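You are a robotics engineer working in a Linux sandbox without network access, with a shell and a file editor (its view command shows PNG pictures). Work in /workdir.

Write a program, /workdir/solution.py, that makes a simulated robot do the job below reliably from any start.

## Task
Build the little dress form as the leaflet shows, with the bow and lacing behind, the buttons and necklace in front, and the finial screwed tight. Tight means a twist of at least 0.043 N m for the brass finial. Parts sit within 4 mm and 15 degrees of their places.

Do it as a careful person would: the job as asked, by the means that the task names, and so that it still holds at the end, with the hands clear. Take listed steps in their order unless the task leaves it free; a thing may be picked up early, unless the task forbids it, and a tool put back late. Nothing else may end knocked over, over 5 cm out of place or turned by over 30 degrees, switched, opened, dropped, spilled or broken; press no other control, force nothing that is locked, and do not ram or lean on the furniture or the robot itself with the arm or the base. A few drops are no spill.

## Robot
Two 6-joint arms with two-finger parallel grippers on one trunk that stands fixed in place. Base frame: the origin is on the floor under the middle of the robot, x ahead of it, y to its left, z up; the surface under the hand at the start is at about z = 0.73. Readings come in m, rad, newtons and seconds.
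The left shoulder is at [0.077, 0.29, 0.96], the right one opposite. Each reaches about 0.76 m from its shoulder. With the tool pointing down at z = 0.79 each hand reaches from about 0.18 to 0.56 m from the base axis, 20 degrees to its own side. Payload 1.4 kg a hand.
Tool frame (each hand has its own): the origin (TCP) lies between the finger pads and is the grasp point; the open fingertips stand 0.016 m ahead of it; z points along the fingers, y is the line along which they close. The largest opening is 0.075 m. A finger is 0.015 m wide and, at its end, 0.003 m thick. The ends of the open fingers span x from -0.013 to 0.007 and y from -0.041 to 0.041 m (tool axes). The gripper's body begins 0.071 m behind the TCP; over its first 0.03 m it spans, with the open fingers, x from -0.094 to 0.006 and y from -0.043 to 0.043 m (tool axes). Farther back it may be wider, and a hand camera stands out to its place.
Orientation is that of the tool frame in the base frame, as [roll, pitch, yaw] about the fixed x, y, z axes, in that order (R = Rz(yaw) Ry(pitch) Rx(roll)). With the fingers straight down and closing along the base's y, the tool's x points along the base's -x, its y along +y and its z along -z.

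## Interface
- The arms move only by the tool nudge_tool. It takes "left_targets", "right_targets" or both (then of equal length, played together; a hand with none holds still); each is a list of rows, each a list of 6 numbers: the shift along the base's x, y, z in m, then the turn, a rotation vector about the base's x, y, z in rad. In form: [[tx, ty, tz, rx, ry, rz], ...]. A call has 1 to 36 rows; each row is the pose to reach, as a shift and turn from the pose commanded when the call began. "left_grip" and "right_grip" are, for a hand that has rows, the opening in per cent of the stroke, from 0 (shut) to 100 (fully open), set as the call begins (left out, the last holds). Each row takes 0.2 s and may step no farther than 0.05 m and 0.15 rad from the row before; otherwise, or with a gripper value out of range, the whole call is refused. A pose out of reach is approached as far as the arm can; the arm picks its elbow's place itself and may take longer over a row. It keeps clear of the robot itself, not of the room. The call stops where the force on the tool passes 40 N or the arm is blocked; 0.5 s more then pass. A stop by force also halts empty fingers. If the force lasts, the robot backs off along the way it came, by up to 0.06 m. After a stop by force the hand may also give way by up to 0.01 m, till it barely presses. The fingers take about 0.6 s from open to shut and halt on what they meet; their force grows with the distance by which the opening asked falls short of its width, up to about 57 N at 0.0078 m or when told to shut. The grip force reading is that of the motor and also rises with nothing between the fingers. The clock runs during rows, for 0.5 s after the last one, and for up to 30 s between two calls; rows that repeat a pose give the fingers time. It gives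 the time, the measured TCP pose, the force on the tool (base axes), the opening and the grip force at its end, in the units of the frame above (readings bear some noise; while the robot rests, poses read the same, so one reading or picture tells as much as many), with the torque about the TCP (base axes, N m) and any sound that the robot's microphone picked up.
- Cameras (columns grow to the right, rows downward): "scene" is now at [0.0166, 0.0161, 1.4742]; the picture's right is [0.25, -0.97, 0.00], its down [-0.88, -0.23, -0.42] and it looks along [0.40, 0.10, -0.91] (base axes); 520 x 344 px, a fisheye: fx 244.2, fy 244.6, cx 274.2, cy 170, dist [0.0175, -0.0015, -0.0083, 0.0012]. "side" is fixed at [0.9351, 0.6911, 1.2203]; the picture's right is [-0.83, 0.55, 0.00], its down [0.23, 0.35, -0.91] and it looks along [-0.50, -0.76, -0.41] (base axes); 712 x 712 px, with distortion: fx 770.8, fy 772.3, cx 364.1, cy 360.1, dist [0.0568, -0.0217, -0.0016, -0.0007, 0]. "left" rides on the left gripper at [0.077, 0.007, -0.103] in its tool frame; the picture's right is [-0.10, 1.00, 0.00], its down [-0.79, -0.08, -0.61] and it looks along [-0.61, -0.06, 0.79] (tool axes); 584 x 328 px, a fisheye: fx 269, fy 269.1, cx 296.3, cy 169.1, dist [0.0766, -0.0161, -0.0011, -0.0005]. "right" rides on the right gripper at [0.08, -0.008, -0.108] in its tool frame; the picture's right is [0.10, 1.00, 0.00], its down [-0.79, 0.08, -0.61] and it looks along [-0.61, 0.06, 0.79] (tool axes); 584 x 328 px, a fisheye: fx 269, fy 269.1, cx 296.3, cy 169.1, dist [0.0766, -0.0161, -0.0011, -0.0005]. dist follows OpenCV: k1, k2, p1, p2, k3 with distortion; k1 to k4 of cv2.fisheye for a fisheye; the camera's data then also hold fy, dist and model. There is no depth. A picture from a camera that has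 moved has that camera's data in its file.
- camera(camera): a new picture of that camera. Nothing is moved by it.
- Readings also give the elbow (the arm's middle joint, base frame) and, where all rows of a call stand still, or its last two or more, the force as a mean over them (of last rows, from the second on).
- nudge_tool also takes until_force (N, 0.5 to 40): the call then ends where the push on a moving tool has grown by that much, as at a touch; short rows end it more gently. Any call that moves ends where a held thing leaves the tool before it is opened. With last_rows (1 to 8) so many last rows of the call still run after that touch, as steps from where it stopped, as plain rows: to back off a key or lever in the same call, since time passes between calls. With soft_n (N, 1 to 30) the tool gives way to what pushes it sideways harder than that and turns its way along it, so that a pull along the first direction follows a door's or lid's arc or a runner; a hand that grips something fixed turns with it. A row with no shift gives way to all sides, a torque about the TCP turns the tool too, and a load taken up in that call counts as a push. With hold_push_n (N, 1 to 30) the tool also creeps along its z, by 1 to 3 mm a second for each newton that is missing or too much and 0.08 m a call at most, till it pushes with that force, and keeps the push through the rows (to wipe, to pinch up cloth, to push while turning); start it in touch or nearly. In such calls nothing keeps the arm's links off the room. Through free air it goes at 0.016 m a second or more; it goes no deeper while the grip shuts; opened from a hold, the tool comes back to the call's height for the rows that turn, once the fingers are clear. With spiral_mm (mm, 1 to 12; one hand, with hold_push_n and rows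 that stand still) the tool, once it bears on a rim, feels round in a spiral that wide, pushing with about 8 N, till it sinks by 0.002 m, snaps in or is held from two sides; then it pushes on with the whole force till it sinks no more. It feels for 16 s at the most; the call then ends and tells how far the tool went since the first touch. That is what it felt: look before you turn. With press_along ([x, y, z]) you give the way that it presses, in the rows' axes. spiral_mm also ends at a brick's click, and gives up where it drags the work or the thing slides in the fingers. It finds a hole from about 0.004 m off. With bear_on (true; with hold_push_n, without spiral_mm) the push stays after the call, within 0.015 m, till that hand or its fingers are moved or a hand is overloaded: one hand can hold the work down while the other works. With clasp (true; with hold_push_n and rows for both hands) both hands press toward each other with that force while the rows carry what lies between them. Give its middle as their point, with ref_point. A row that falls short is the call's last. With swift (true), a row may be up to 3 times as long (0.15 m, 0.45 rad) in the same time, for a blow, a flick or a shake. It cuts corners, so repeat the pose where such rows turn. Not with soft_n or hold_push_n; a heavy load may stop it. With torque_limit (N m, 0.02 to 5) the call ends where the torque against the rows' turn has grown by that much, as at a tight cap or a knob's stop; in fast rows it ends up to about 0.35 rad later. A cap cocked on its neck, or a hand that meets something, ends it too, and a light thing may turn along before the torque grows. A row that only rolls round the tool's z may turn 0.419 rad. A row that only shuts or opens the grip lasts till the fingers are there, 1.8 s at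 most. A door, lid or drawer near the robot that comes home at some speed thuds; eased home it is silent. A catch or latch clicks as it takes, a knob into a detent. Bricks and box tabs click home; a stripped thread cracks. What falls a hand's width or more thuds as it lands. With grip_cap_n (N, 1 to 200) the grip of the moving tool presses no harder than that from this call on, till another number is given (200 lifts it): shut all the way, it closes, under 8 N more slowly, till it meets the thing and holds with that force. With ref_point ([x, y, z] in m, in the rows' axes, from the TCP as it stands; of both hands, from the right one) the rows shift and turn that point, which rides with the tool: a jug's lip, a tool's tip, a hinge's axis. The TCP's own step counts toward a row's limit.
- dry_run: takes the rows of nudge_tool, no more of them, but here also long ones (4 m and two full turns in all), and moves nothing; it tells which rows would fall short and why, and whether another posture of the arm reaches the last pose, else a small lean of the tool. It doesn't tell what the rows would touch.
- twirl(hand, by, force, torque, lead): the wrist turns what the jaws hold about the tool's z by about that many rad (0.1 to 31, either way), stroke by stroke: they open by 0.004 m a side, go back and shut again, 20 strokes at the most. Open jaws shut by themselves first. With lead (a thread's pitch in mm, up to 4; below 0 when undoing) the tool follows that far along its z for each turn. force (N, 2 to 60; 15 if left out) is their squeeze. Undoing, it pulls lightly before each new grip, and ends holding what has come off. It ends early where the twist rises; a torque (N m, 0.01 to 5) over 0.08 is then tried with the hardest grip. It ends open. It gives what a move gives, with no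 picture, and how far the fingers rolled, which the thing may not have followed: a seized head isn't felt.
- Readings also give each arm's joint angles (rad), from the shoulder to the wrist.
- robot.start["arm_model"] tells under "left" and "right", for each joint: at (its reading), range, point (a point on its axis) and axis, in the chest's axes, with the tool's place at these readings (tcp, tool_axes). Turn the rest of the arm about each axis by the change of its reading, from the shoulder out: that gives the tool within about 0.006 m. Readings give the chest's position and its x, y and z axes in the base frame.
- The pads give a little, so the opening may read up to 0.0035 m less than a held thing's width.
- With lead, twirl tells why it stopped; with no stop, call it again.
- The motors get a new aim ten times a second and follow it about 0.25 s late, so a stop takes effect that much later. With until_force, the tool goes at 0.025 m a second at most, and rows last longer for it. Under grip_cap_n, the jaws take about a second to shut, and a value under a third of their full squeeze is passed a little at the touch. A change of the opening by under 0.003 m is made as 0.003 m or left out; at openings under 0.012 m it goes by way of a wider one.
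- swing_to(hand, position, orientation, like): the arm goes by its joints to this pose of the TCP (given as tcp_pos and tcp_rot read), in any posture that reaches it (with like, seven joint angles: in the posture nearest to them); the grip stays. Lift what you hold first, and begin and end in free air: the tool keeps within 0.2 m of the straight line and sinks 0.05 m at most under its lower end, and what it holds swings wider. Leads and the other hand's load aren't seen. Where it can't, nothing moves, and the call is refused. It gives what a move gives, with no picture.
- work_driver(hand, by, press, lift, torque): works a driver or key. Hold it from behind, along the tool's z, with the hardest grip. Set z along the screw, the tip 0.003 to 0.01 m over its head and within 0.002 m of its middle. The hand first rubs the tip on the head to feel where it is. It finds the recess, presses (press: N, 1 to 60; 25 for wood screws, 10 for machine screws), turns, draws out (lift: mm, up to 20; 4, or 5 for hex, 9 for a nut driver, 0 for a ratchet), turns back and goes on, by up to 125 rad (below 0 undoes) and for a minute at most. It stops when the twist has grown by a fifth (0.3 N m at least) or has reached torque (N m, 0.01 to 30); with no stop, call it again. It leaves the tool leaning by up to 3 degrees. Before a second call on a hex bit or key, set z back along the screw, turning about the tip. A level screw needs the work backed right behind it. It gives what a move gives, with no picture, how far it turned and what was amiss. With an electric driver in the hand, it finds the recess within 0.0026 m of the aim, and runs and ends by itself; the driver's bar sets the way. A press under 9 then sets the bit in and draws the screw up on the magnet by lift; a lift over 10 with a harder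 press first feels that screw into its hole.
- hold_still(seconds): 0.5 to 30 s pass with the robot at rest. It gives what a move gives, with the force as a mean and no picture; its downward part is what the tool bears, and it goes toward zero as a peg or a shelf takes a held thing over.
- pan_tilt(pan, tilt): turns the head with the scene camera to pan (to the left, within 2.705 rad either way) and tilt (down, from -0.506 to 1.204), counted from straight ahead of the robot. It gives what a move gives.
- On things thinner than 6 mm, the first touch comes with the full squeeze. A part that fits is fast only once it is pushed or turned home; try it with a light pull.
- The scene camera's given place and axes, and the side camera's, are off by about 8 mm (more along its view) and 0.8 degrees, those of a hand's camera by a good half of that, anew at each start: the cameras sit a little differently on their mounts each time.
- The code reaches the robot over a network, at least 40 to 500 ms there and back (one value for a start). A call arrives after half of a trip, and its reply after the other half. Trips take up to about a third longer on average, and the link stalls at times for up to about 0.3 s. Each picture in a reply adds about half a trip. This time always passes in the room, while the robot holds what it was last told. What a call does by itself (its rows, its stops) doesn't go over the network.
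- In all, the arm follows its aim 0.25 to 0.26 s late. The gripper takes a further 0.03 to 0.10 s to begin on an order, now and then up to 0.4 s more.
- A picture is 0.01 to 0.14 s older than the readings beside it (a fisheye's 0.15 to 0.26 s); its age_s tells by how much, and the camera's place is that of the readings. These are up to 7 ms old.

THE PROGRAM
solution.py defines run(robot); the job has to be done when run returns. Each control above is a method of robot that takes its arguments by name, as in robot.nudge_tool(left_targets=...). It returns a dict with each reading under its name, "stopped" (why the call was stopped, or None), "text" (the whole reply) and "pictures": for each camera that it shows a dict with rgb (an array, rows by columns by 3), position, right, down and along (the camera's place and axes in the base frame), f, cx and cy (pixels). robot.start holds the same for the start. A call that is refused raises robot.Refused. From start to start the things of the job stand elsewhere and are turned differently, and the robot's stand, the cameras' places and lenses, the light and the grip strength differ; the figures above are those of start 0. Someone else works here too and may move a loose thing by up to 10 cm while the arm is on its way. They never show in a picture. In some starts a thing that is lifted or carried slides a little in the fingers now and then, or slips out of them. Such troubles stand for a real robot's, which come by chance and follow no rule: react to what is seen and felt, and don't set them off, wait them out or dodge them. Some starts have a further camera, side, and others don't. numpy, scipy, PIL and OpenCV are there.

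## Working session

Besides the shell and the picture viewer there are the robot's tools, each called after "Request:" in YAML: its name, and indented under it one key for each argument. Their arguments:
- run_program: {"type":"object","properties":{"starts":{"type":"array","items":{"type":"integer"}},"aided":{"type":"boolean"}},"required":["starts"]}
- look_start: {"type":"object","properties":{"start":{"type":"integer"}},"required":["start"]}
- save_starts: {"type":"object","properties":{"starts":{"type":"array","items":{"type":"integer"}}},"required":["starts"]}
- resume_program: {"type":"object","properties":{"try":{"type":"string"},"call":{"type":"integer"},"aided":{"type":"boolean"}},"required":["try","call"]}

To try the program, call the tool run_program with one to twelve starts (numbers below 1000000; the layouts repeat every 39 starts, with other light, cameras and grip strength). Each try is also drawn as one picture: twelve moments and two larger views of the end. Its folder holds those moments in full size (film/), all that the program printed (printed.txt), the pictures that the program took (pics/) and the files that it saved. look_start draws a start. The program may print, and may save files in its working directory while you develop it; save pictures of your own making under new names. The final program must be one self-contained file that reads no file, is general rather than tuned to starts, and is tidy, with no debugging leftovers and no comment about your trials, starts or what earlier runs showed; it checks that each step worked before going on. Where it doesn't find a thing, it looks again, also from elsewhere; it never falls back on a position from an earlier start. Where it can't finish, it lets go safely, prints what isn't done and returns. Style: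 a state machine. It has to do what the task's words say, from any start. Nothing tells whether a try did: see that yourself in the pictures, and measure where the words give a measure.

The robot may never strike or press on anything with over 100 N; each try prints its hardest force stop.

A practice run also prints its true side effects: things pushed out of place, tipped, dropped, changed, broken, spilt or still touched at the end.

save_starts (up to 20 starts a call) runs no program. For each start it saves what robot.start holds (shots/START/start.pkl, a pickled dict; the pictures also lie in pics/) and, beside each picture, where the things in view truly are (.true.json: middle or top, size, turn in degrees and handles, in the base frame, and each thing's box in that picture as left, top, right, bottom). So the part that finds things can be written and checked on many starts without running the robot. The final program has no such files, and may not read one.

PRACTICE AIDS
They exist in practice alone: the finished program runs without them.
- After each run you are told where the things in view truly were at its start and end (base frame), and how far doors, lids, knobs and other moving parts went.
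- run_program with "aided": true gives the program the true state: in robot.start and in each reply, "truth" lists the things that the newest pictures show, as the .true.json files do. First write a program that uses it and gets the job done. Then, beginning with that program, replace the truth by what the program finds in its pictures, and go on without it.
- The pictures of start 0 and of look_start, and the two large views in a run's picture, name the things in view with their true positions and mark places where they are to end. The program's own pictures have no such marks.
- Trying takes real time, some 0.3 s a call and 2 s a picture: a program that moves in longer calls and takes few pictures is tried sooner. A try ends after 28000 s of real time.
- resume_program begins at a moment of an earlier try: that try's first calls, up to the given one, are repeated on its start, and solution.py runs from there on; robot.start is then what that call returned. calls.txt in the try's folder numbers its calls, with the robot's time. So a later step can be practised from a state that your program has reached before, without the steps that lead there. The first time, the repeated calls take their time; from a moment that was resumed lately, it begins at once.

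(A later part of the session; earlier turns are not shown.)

```bash
cd /workdir/runs/042_start221; grep -n "finial" notes.txt | head -40; echo; tail -130 notes.txt | cut -c1-230 | head -90
```

```text
21:[28 t48 c20] STATE fetch finial left ease 0.29 tilt -23 skew -0 spot [ 341.6 -200. ] lean 21
403:[361 t521 c56] STATE recover the finial is out of reach as it seems to lie @decide:2803 < g:2957
417:[374 t555 c59] STATE recover the finial is out of reach as it seems to lie @decide:2803 < g:2957
428:[384 t581 c62] STATE recover the finial is out of reach as it seems to lie @decide:2803 < g:2957
439:[394 t606 c65] STATE recover the finial is out of reach as it seems to lie @decide:2803 < g:2957
450:[404 t633 c68] STATE recover the finial is out of reach as it seems to lie @decide:2803 < g:2957
461:[414 t657 c71] STATE recover the finial is out of reach as it seems to lie @decide:2803 < g:2957
472:[424 t683 c74] STATE recover the finial is out of reach as it seems to lie @decide:2803 < g:2957
483:[434 t709 c77] STATE recover the finial is out of reach as it seems to lie @decide:2803 < g:2957
494:[444 t734 c80] STATE recover the finial is out of reach as it seems to lie @decide:2803 < g:2957
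505:[454 t759 c82] STATE recover the finial is out of reach as it seems to lie @decide:2803 < g:2957
516:[464 t785 c85] STATE recover the finial is out of reach as it seems to lie @decide:2803 < g:2957
527:[474 t811 c88] STATE recover the finial is out of reach as it seems to lie @decide:2803 < g:2957
538:[484 t838 c91] STATE recover the finial is out of reach as it seems to lie @decide:2803 < g:2957
549:[494 t865 c93] STATE recover the finial is out of reach as it seems to lie @decide:2803 < g:2957
560:[504 t893 c96] STATE recover the finial is out of reach as it seems to lie @decide:2803 < g:2957
571:[514 t920 c99] STATE recover the finial is out of reach as it seems to lie @decide:2803 < g:2957
582:[524 t944 c102] STATE recover the finial is out of reach as it seems to lie @decide:2803 < g:2957
593:[534 t970 c105] STATE recover the finial is out of reach as it seems to lie @decide:2803 < g:2957
604:[544 t998 c107] STATE recover the finial is out of reach as it seems to lie @decide:2803 < g:2957
615:[554 t1023 c110] STATE recover the finial is out of reach as it seems to lie @decide:2803 < g:2957
626:[564 t1048 c113] STATE recover the finial is out of reach as it seems to lie @decide:2803 < g:2957
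637:[574 t1073 c116] STATE recover the finial is out of reach as it seems to lie @decide:2803 < g:2957
648:[584 t1099 c119] STATE recover the finial is out of reach as it seems to lie @decide:2803 < g:2957
659:[594 t1125 c124] STATE recover the finial is out of reach as it seems to lie @decide:2803 < g:2957

[488 t853 c91] travel l off [ 0.1  0.1 -0.2 -0.1 -0.1 -0. ]
[490 t858 c91] travel l off [ 0.2 -0.  -0.1 -0.1  0.2 -0.1]
[491 t861 c91] travel r off [ 0.2 -0.6  0.3 -0.  -0.2 -0.1]
[493 t865 c91] travel r off [ 0.1  0.2 -0.1 -0.1 -0.1  0.5]
[494 t865 c93] found fin:0.59
[494 t865 c93] STATE decide 
[494 t865 c93] STATE recover the finial is out of reach as it seems to lie @decide:2803 < g:2957
[495 t872 c94] travel r off [ 0.1  0.4 -0.2 -0.   0.3 -0.4]
[495 t872 c94] STATE decide 
[495 t872 c94] STATE search 
[496 t878 c94] travel l off [ 0.2 -0.3  0.4 -0.2  0.4  0.5]
[498 t881 c94] travel l off [-0.1  0.1 -0.2  0.3 -0.4 -0.3]
[500 t886 c94] travel l off [-0.  -0.2  0.3 -0.1  0.   0.2]
[501 t890 c94] travel r off [ 0.1 -0.5  0.3 -0.3  0.   0. ]
[503 t893 c94] travel r off [-0.2  0.4 -0.2  0.2 -0.3  0.2]
[504 t893 c95] found fin:0.64
[504 t893 c96] STATE decide 
[504 t893 c96] STATE recover the finial is out of reach as it seems to lie @decide:2803 < g:2957
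[505 t899 c96] travel r off [ 0.5  0.1 -0.  -0.2  0.7  0.4]
[505 t899 c96] STATE decide 
[505 t899 c96] STATE search 
[506 t904 c96] travel l off [-0.1  0.2 -0.3  0.1 -0.2 -0.1]
[508 t907 c96] travel l off [ 0.   0.   0.2 -0.3  0.2  0.3]
[510 t912 c96] travel l off [-0.1 -0.2  0.3 -0.3 -0.5 -0.5]
[511 t916 c96] travel r off [-0.   0.1 -0.2  0.2 -0.3 -0.1]
[513 t920 c96] travel r off [-0.1 -0.1  0.  -0.2  0.   0.2]
[514 t920 c98] found fin:0.57
[514 t920 c99] STATE decide 
[514 t920 c99] STATE recover the finial is out of reach as it seems to lie @decide:2803 < g:2957
[515 t926 c99] travel r off [-0.  -0.4  0.4 -0.3  0.  -0.2]
[515 t926 c99] STATE decide 
[515 t926 c99] STATE search 
[516 t930 c99] travel l off [-0.  -0.5  0.3  0.4 -0.1  0. ]
[518 t933 c99] travel l off [ 0.2 -0.2  0.2 -0.1  0.5  0.4]
[520 t938 c99] travel l off [ 0.5 -0.1  0.3 -0.3  0.2  0.3]
[521 t941 c99] travel r off [ 0.1 -0.  -0.1  0.1 -0.2 -0.2]
[523 t944 c99] travel r off [-0.   0.3 -0.3  0.3 -0.2  0.1]
[524 t944 c101] found fin:0.58
[524 t944 c102] STATE decide 
[524 t944 c102] STATE recover the finial is out of reach as it seems to lie @decide:2803 < g:2957
[525 t951 c102] travel r off [ 0.1  0.1 -0.1 -0.2  0.3 -0.1]
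[525 t951 c102] STATE decide 
[525 t951 c102] STATE search 
[526 t955 c102] travel l off [ 0.1 -0.1  0.2 -0.3  0.3 -0.2]
[528 t959 c102] travel l off [ 0.   0.6 -1.2  0.8 -0.2  0.4]
[530 t964 c102] travel l off [ 0.2 -0.  -0.1 -0.1 -0.  -0.3]
[531 t967 c102] travel r off [-0.2 -0.  -0.  -0.1 -0.3 -0.3]
[533 t970 c102] travel r off [-0.  -0.  -0.  -0.1 -0.2  0.4]
[534 t970 c104] found fin:0.53
[534 t970 c104] STATE decide 
[534 t970 c105] STATE recover the finial is out of reach as it seems to lie @decide:2803 < g:2957
[535 t976 c105] travel r off [ 0.1  0.2 -0.  -0.   0.4  0.1]
[535 t976 c105] STATE decide 
[535 t976 c105] STATE search 
[536 t982 c105] travel l off [ 0.  -0.4  0.8 -0.3  0.4  0.6]
[538 t986 c105] travel l off [-0.1 -0.   0.5 -0.3 -0.4 -0.4]
[540 t991 c105] travel l off [ 0.3 -0.1 -0.1 -0.2  0.2  0.7]
[541 t994 c105] travel r off [ 0.2 -0.3  0.1  0.1  0.2  0.1]
[543 t998 c105] travel r off [ 0.3  0.4 -0.3  0.1  0.2  0.4]
[544 t998 c107] found fin:0.63
[544 t998 c107] STATE decide 
[544 t998 c107] STATE recover the finial is out of reach as it seems to lie @decide:2803 < g:2957
[545 t1004 c107] travel r off [-0.   0.3 -0.2  0.1 -0.2 -0.2]
[545 t1004 c107] STATE decide 
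[545 t1004 c107] STATE search 
[546 t1009 c107] travel l off [ 0.  -0.4  0.4 -0.1  0.   0.1]
[548 t1012 c107] travel l off [-0.   0.5 -1.   0.8 -0.4 -0.2]
[550 t1017 c108] travel l off [ 0.2 -0.1  0.2 -0.2  0.2  0.3]
[551 t1020 c108] travel r off [-0.1 -0.7  0.7 -0.5 -0.  -0.1]
[553 t1023 c108] travel r off [-0.   0.5 -0.3  0.2 -0.1 -0.2]
[554 t1023 c109] found fin:0.57
[554 t1023 c110] STATE decide 
[554 t1023 c110] STATE recover the finial is out of reach as it seems to lie @decide:2803 < g:2957
[555 t1029 c110] travel r off [-0.3 -0.   0.1 -0.1 -0.1  0.1]
[555 t1029 c110] STATE decide 
[555 t1029 c110] STATE search 
[556 t1034 c110] travel l off [-0.1 -0.   0.1  0.1 -0.2  0.1]
[558 t1037 c110] travel l off [ 0.2  0.1 -0.   0.   0.  -0.3]
[560 t1042 c110] travel l off [ 0.5 -0.1  0.   0.   0.2  0.6]
[561 t1045 c110] travel r off [-0.2 -0.1  0.1  0.2 -0.3 -0.2]
[563 t1048 c110] travel r off [ 0.1  0.2 -0.1 -0.2  0.1  0.3]
[564 t1048 c112] found fin:0.59
[564 t1048 c112] STATE decide 
[564 t1048 c113] STATE recover the finial is out of reach as it seems to lie @decide:2803 < g:2957
[565 t1054 c113] travel r off [ 0.6 -0.1  0.4 -0.4  0.3  0.2]
[565 t1054 c113] STATE decide 
[565 t1054 c113] STATE search 
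[566 t1059 c113] travel l off [-0.1  0.2 -0.1  0.1 -0.2 -0.2]
[568 t1062 c113] travel l off [-0.1  0.2  0.  -0.1 -0.1  0.2]
[570 t1067 c113] travel l off [ 0.2 -0.1 -0.2  0.2 -0.  -0.2]
```

View /workdir/runs/042_start221/film.png

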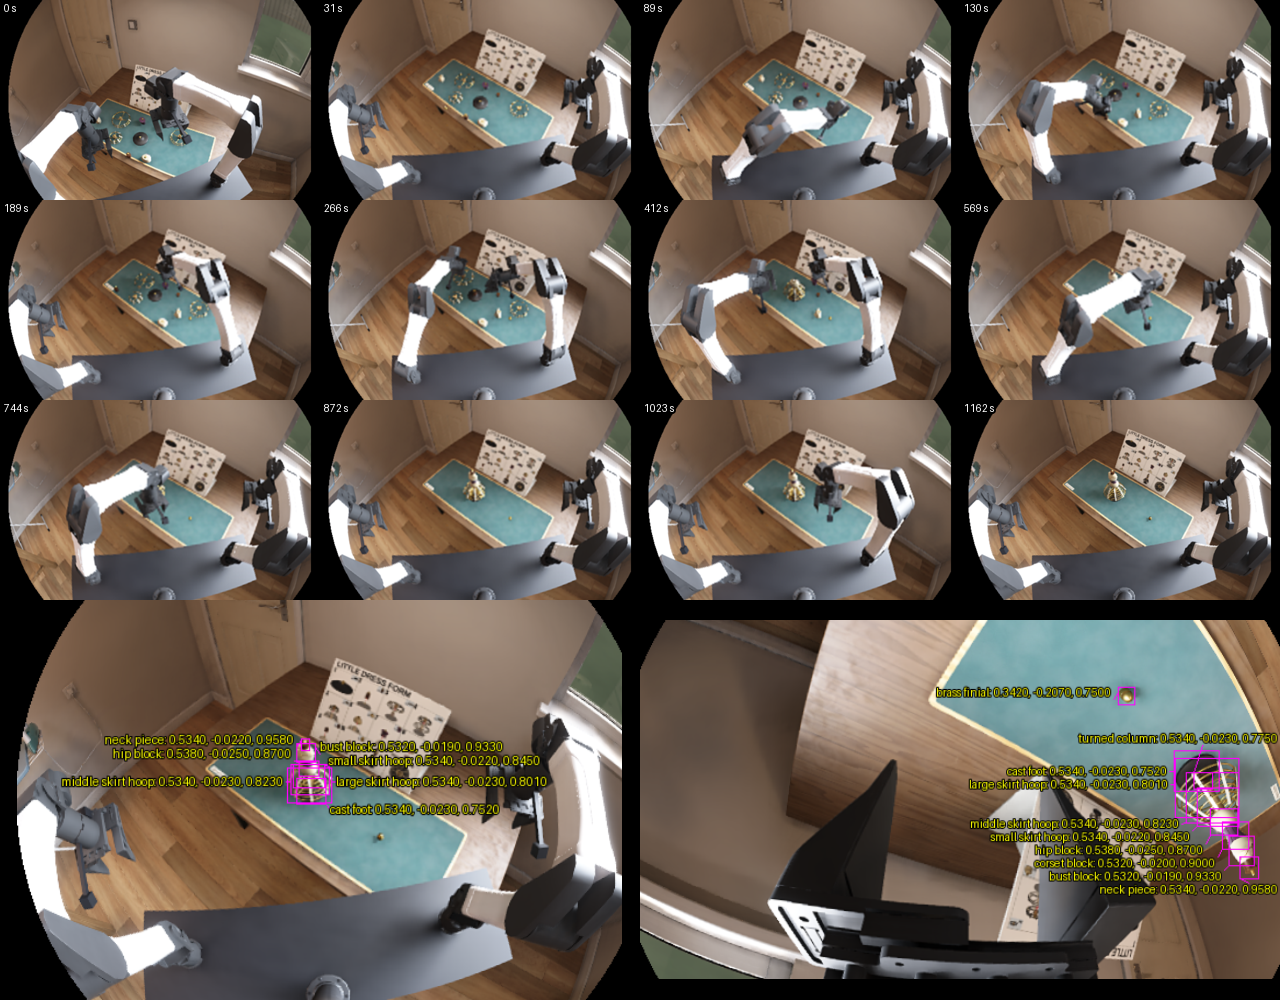

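```bash
cd /workdir; cat src/88_finial.py src/90_builder.py
```

```text
# ---------------------------------------------------------------------------------------
# Screwing the finial on.  The form is a torsion spring: every square joint turns freely
# through its play and then gives in step with the twist, so its wind-up is the gauge.
# ---------------------------------------------------------------------------------------

FINIAL = STANDING["finial"]
PITCH = 1 * MM
JOINTS = ORDER[1:-1]
# The wind-up of one joint: at the end of its play, under about 0.1 N m, and where the foot slips.
PLAY, TIGHT, SLIPPING = 5.5 * DEG, 9.0 * DEG, 12.0 * DEG
CAREFUL_TURN = 35 * DEG
# Ever smaller turns to and fro leave neighbouring joints at opposite ends of their play.
SETTLING_TURNS = PLAY * np.array([14, -10, 6, -2])
SETTLED_TWIST = PLAY * np.array([-1, 1, 1, -1, -1, 1, 1, -1])


class Sweep:
    """An arc on which a tilted hand goes round the finial; angle 0 is its anticlockwise end."""

    def __init__(self, rig, hand=None):
        """Plans the easiest arc, or the one that begins where this hand holds the finial."""
        self.rig, self.belief = rig, rig.belief
        belief, steps = rig.belief, SWEEP_STEPS["finial"]
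        self.span = (steps - 1) * ROUND_STEP
        if hand:
            self.hand = hand
            self.grasp = invert(shift(belief.place("finial")[:3, 3])) @ belief.place(hand)
            return
        options = []
        for hand in SIDE:
            grasps = FINIAL.turns[:, None] @ FINIAL.grasps
            ease = ease_of(belief, hand, FINIAL, self.axis(False) @ grasps)
            ease = np.min([np.roll(ease, k, 0) for k in range(steps)], 0)
            options.append((ease.max(), hand, grasps.reshape(-1, 4, 4)[ease.argmax()]))
        ease, self.hand, self.grasp = max(options, key=lambda option: option[0])
        if ease == 0:
            raise Setback("the finial is out of reach")

    def axis(self, straight=True):
        """Where the finial is, or a little nearer to where the form would stand straight."""
        place = self.belief.place("finial")[:3, 3]
        toward = (self.belief.place("foot")[:3, 3] - place) * (1, 1, 0)
        return shift(place + straight * toward.clip(-1.5 * MM, 1.5 * MM))

    def tool(self, angle, straight=True):
        return self.axis(straight) @ spin(angle) @ self.grasp

    def arc(self, start, end, straight=True):
        return self.tool(np.linspace(start, end, 2 + int(abs(end - start) / (6 * DEG)))[1:], straight)

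    def watch(self):
        """Brings the other hand to where it sees the form from the side and is clear of the arc."""
        axis = np.outer([0.02, 0.12, 0.21], UP)
        rim = RADIUS["foot"] * turns_by(np.pi / 2)[:, :3, 0] + 0.005 * UP
        clear_of = self.belief.solve(self.hand, self.tool(np.linspace(0, -self.span, 5)))

        def liking(rays):
            return (1 + (rays @ self.tool(0.0)[:3, 1]) ** 2) / (1 + ((rays[:, 2] - 0.35) / 0.3) ** 2)

        if not any(watch(self.rig, OTHER[self.hand], carry(self.belief.place("foot"), points), liking, clear_of)
                   for points in (np.vstack([axis, rim]), axis)):
            raise Setback("there is no place to watch the form from")

    def hover(self, angle):
        """Brings the open hand from anywhere to above the finial, and the other one to watch."""
        rig, hand = self.rig, self.hand
        above = raised(self.tool(angle), LIFT)
        if length(miss_of(self.belief, hand, above)) > 0.01:
            begin_work(rig, hand, self.tool(angle))
        rig.travel(hand, self.belief.solve(hand, above), FINIAL.opening)
        self.watch()

    def come(self, angle):
        self.hover(angle)
        for height in (0.016, 0.0):
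            look_at(self.rig, "finial", list(SIDE))
            self.rig.glide(self.hand, raised(self.tool(angle, False), height))

    def take(self, angle):
        rig, hand = self.rig, self.hand
        for _ in range(3):
            look_at(rig, "finial", [hand])
            if length(miss_of(self.belief, hand, self.tool(angle, False))) < 1.3 * MM:
                break
            rig.glide(hand, self.tool(angle, False), speed=0.003)
        close_on(rig, hand, FINIAL)

    def turn(self, *angles):
        """Turns the held finial through some angles, the first being the present one."""
        self.rig.glide(self.hand, *np.concatenate([self.arc(*pair) for pair in zip(angles, angles[1:])]),
                       speed=0.04)
        loosen_form(self.belief, 1.5)
        if not self.rig.holds(self.hand):
            raise Setback("the finial slipped out of the fingers")

    def let_go(self):
        let_go(self.rig, self.hand, FINIAL)
        release_form(self.belief)

    def go_back(self, angle):
        self.rig.glide(self.hand, *self.arc(angle, 0.0, False), speed=0.04)

    def leave(self):
        self.rig.glide(self.hand, raised(self.belief.place(self.hand), LIFT))


def assume_twist(belief, twist):
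    for name, turned in zip(JOINTS, np.broadcast_to(twist, len(JOINTS))):
        joint = belief.value[name] @ spin(turned - yaw_of(belief.value[name]))
        belief.fade(name, joint, np.array([1, 1, 1, 1, 1, 0]))


def tape_turn(belief, view, name):
    """By how much a hoop is turned from where it is believed, and how clearly that shows.

    In any light its eight tapes are of one colour, while the rings cross what lies beside them.
    """
    outer, inner, low, high, width = MM * np.array(CAGES[name][2])
    up, across = grid(np.linspace(0.05, 0.9, 16), width * np.array([-0.8, -0.25, 0.25, 0.8]))
    turns = np.arange(-22.5, 22.5, 0.5) * DEG
    view.aim(belief)
    tapes = belief.place(name) @ spin(turns[:, None] + np.arange(8) * np.pi / 4)
    points = carry(tapes, np.c_[outer + up * (inner - outer), across, low + up * (high - low)])
    pixels = view.pixels(points).reshape(len(turns), 8, 16, 4, 2)
    logs = np.log(sample(view.image, pixels) + 15)
    unlike = np.log(length(logs - logs[:, :, :, 1:3].mean((2, 3), keepdims=True)).mean(2) + 0.08)
    plainer = unlike[..., ::3].mean(-1) - unlike[..., 1:3].mean(-1)
    facing = dot(tapes[..., :3, 0], unit(view.frame[:3, 3] - points.mean(-2)))
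    weights = (facing - 0.3).clip(0) * view.shows(pixels).all((-1, -2))
    scores = (plainer * weights).sum(1) / (weights.sum(1) + 0.1)
    best = turns[scores.argmax()]
    return best, scores.max() - scores[abs(wrap(turns - best, np.pi / 4)) > 5 * DEG].max()


def read_twist(rig, hand):
    """How far each joint of the form is turned, found from the foot up; None if that is unclear."""
    belief, clear = rig.belief, 0
    view = rig.look(hand, skip=ORDER)
    fit_edges(belief, view, ["foot", "column"])
    for name in JOINTS[1:-1]:
        turn, clearness = tape_turn(belief, view, name) if name in CAGES else (0.0, 0.0)
        clear += clearness > 0.7
        belief.value[name] = belief.value[name] @ spin(turn * (clearness > 0.7))
        belief.loosen_turn(name, 1.5 * DEG if clearness > 0.7 else 2.5 * DEG)
        fit_edges(belief, view, [name])
    fit_edges(belief, view, ["neck", "finial"])
    twist = np.array([yaw_of(belief.value[name]) for name in JOINTS])
    lowest = twist[:2].sum()
    twist[:2] = np.clip(lowest / 2, -SLIPPING, SLIPPING)
    belief.value["foot"] = belief.value["foot"] @ spin(lowest - twist[:2].sum())
    for name, turned in zip(JOINTS[:2], twist):
        belief.value[name] = belief.value[name] @ spin(turned - yaw_of(belief.value[name]))
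    return twist if clear > 1 else None


def wind_up(twist):
    """The clockwise turn of one joint, from those up to the top hoop, which show best."""
    return -np.average(twist[:4], weights=(1, 1, 2, 2))


def start_thread(rig, hand, lenient):
    """Sets the held finial on the stud and gives it a first turn."""
    belief = rig.belief
    line_up(rig, hand, lenient)
    lower(rig, hand, THREAD_LENGTH - 0.7 * MM)
    sweep = Sweep(rig, hand)
    put_on_stud(belief, THREAD_LENGTH)
    sweep.watch()
    return sweep


def thread_left(belief):
    return belief.value["finial"][2, 3] - HEIGHT["neck"]


def stroke(sweep, careful):
    """One clockwise stroke of the held finial, which is then let go; tells if it is tight."""
    rig, belief, eye = sweep.rig, sweep.belief, OTHER[sweep.hand]
    angle, wound, clear = 0.0, PLAY, True
    while angle > -sweep.span + 3 * DEG and wound < TIGHT and clear:
        step = min(CAREFUL_TURN, (TIGHT + 0.8 * DEG - wound) * len(JOINTS)) if careful else sweep.span
        step = min(step, sweep.span + angle)
        sunk = min(PITCH * step / (2 * np.pi), max(thread_left(belief), 0))
        belief.value["finial"] = raised(belief.value["finial"], -sunk)
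        sweep.turn(angle, angle - step)
        angle -= step
        if careful:
            assume_twist(belief, -wound)
            twist = read_twist(rig, eye)
            clear = twist is not None
            wound = wind_up(twist) if clear else wound + step / len(JOINTS)
    if wound > PLAY + 0.5 * DEG:
        back = min((wound - PLAY) * len(JOINTS), -angle)
        sweep.turn(angle, angle + back)
        angle += back
    sweep.let_go()
    belief.loosen("finial", sigmas(0, 0.15, 0, 0))
    sweep.go_back(angle)
    assume_twist(belief, -PLAY)
    read_twist(rig, eye)
    if not clear:
        raise Setback("the hoops can't be made out")
    return wound >= TIGHT


def settle(sweep, twist):
    """Takes the twist and the bend out of the form, by its finial."""
    angles = np.r_[0, np.cumsum(SETTLING_TURNS)] - PLAY * len(JOINTS)
    angles = np.r_[twist, angles] if twist > angles[0] + 10 * DEG else angles
    angles = angles - (angles.max() + angles.min() + sweep.span) / 2
    sweep.come(angles[0])
    sweep.take(angles[0])
    sweep.turn(*angles)
    assume_twist(sweep.belief, SETTLED_TWIST)
    sweep.let_go()
    sweep.leave()


def faults_of(belief, farthest):
    """What is still amiss with the form, in words."""
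    faults, foot = [], belief.place("foot")
    for name in ORDER[1:]:
        frame = belief.place(name)
        turn = wrap(yaw_of(frame) - yaw_of(foot))
        if length((frame - foot)[:2, 3]) > farthest or lean_of(frame) > 8 * DEG:
            faults.append(f"the {name} is out of line")
        if name not in ROUND and abs(turn) > 10 * DEG:
            faults.append(f"the {name} is turned by {turn / DEG:.0f} degrees")
    return faults


# ---------------------------------------------------------------------------------------
# The state machine.
# ---------------------------------------------------------------------------------------

MOST_STEPS, MOST_SETBACKS, MOST_SURVEYS, MOST_RETRIES, MOST_TURNS, MOST_SETTLINGS = 180, 25, 4, 2, 10, 3
SETBACKS_A_SURVEY = 5


class Builder:
    """Each state takes one step, checks it and returns the next state; None ends the job."""

    def __init__(self, robot):
        self.robot, self.rig = robot, Rig(robot)
        self.belief = self.rig.belief
        self.move = self.sweep = self.setback = None
        self.last_places = []
        self.setbacks = self.surveys = self.retries = self.settlings = 0
        self.tumbled, self.tight, self.turns = False, False, 0.0

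    def run(self):
        state = self.find_board
        for _ in range(MOST_STEPS):
            try:
                state = state()
            except Setback as setback:
                print(f"Setback: {setback}.")
                self.setback, self.setbacks = setback, self.setbacks + 1
                state = self.recover if self.setbacks <= MOST_SETBACKS else None
            if state is None:
                break
        self.finish()

    def find_board(self):
        rig, belief = self.rig, self.belief
        for pan, tilt in ((-0.15, 1.0), (0.25, 1.1), (-0.4, 0.85)):
            self.robot.pan_tilt(pan=pan, tilt=tilt)
            if find_board(belief, rig.picture("scene")) or "board" in belief.value:
                for hand in SIDE:
                    rig.park(hand)
                    rig.grip(hand, STROKE)
                if find_board(belief, rig.picture("scene")):
                    return self.survey
        print("The board can't be found.")
        return None

    def survey(self):
        """Looks over the whole board, which also shows the arms' errors."""
        if self.surveys == MOST_SURVEYS:
            print("Not found: " + ", ".join(name for name in ORDER if name not in self.belief.value) + ".")
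            return None
        self.surveys += 1
        views = survey(self.rig, work_top(self.belief, 0.03), 10)
        if calibrate(self.belief, views) < SUPPORT_NEEDED and not self.belief.parts():
            return self.find_board
        return self.take_in(views)

    def search(self):
        """Looks for a missing part round the place where it was last."""
        points = work_top(self.belief, 0.02)
        points = points[length((points - self.last_places.pop())[:, :2]) < 0.13]
        return self.take_in(survey(self.rig, points, 4))

    def take_in(self, views):
        belief = self.belief
        forget_unseen(belief, views)
        had_foot = "foot" in belief.value
        Search(belief, views).find(self.tumbled, 0.5 - 0.05 * max(self.surveys - 1, 0))
        self.tumbled = True
        for view in views:
            track(belief, view)
        if "foot" in belief.value and not had_foot:
            foot = belief.value["foot"]
            belief.value["foot"] = foot @ spin(wrap(yaw_of(foot), np.pi / 2) - yaw_of(foot))
        return self.examine if self.surveys > 1 else self.decide

    def decide(self):
        belief, self.rig.work = self.belief, {}
        whole = len(belief.parts()) == len(ORDER)
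        if len(free_hands(belief)) < len(SIDE):
            self.retries += 1
            return self.fit if whole and self.move.spot is None and self.retries <= MOST_RETRIES else self.put_aside
        if not whole:
            return self.search if self.last_places else self.survey
        self.surveys, self.last_places = 0, []
        if is_built(belief, "finial"):
            return self.inspect if self.tight else self.take_finial
        self.move = next_move(belief, self.rig.random)
        if self.move is None:
            raise Lost(ORDER[len(built(belief))], "is out of reach as it seems to lie")
        return self.pull if self.move.hold.kind == BY_HOOK else self.fetch

    def pull(self):
        pull_in(self.rig, self.move)
        self.belief.forget(self.move.hold.name)
        self.last_places.append(self.move.spot[:3, 3])
        return self.decide

    def fetch(self):
        self.retries = 0
        pick(self.rig, self.move)
        return self.fit if self.move.spot is None else self.stage

    def stage(self):
        put_down(self.rig, self.move)
        return self.decide

    def put_aside(self):
        """Frees the hand of a part that can't go on the way it is held."""
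        spot = spot_aside(self.belief, self.move.hand, self.move.hold, self.last_places, self.rig.random)
        if spot is None:
            raise Setback(f"there is no place for the {self.move.hold.name}")
        self.move = self.move._replace(spot=spot)
        return self.stage()

    def fit(self):
        hand, name, lenient = self.move.hand, self.move.hold.name, self.retries == MOST_RETRIES
        if name == "neck":
            show_socket(self.rig, hand)
        if not turn_for_seat(self.belief, hand, name):
            return self.put_aside
        if name == "finial":
            self.sweep, self.turns = start_thread(self.rig, hand, lenient), 0.0
            return self.screw
        fit(self.rig, hand, lenient)
        return self.decide

    def take_finial(self):
        self.sweep = Sweep(self.rig)
        self.sweep.come(0.0)
        self.sweep.take(0.0)
        return self.screw

    def screw(self):
        self.turns += self.sweep.span / (2 * np.pi)
        left = min(THREAD_LENGTH - PITCH * self.turns, thread_left(self.belief) - 0.25 * MM)
        self.tight = stroke(self.sweep, careful=left < 0.45 * MM)
        if self.tight or self.turns > MOST_TURNS:
            self.sweep.leave()
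            return self.inspect
        self.sweep.take(0.0)
        return self.screw

    def inspect(self):
        """Looks with both hands whether the form stands straight and untwisted."""
        rig, belief = self.rig, self.belief
        self.sweep = Sweep(rig)
        self.sweep.hover(0.0)
        if read_twist(rig, OTHER[self.sweep.hand]) is None:
            raise Setback("the hoops can't be made out")
        look_at(rig, "finial", [self.sweep.hand])
        return self.straighten if faults_of(belief, 2.5 * MM) and self.settlings < MOST_SETTLINGS else None

    def straighten(self):
        settle(self.sweep, yaw_of(invert(self.belief.place("foot")) @ self.belief.place("neck")))
        self.settlings += 1
        return self.inspect

    def recover(self):
        """Forgets what is no longer known after a setback, and gets the hands clear."""
        rig, belief = self.rig, self.belief
        while rig.work:
            hand, tool = rig.work.popitem()
            belief.failures[hand] += (tool,)
        lost = {self.setback.name} if isinstance(self.setback, Lost) else set()
        lost |= {belief.held(hand) for hand in SIDE if belief.held(hand) and not rig.holds(hand)}
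        for name in lost:
            self.last_places.append(belief.place(name)[:3, 3])
            belief.forget(name)
        for hand in SIDE:
            back_off(rig, hand, LIFT if lost else TRAVEL_GAP)
        for hand in free_hands(belief):
            rig.park(hand, make_way=False)
        if lost:
            foot = belief.place("foot")[:3, 3] if "foot" in belief.value else np.inf
            return self.examine if length((self.last_places[-1] - foot)[:2]) < 0.03 else self.decide
        if self.setbacks % SETBACKS_A_SURVEY or len(free_hands(belief)) < len(SIDE):
            return self.decide
        loosen_form(belief, 4)
        return self.survey

    def examine(self):
        """Looks whether the next part, if it is missing, is on the form after all."""
        name = next(iter(empty_seats(self.belief)), None)
        if name is None or not find_on_form(self.rig, name):
            return self.decide
        check_home(self.belief, name)
        return self.examine

    def finish(self):
        """Puts down what is still held, takes the hands clear and says what isn't done."""
        belief = self.belief
        steps = [self.put_aside] * (len(free_hands(belief)) < len(SIDE))
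        steps += [lambda hand=hand: self.rig.park(hand) for hand in SIDE if "board" in belief.value]
        for step in steps:
            try:
                step()
            except Setback as setback:
                print(f"Setback: {setback}.")
        undone = [f"the {name} isn't fitted" for name in ORDER[1:] if not is_built(belief, name)]
        undone = undone or faults_of(belief, 4 * MM) + ["the finial isn't tight"] * (not self.tight)
        print("Not done: " + "; ".join(undone) + "." if undone else "The dress form is built.")


def run(robot):
    Builder(robot).run()
```

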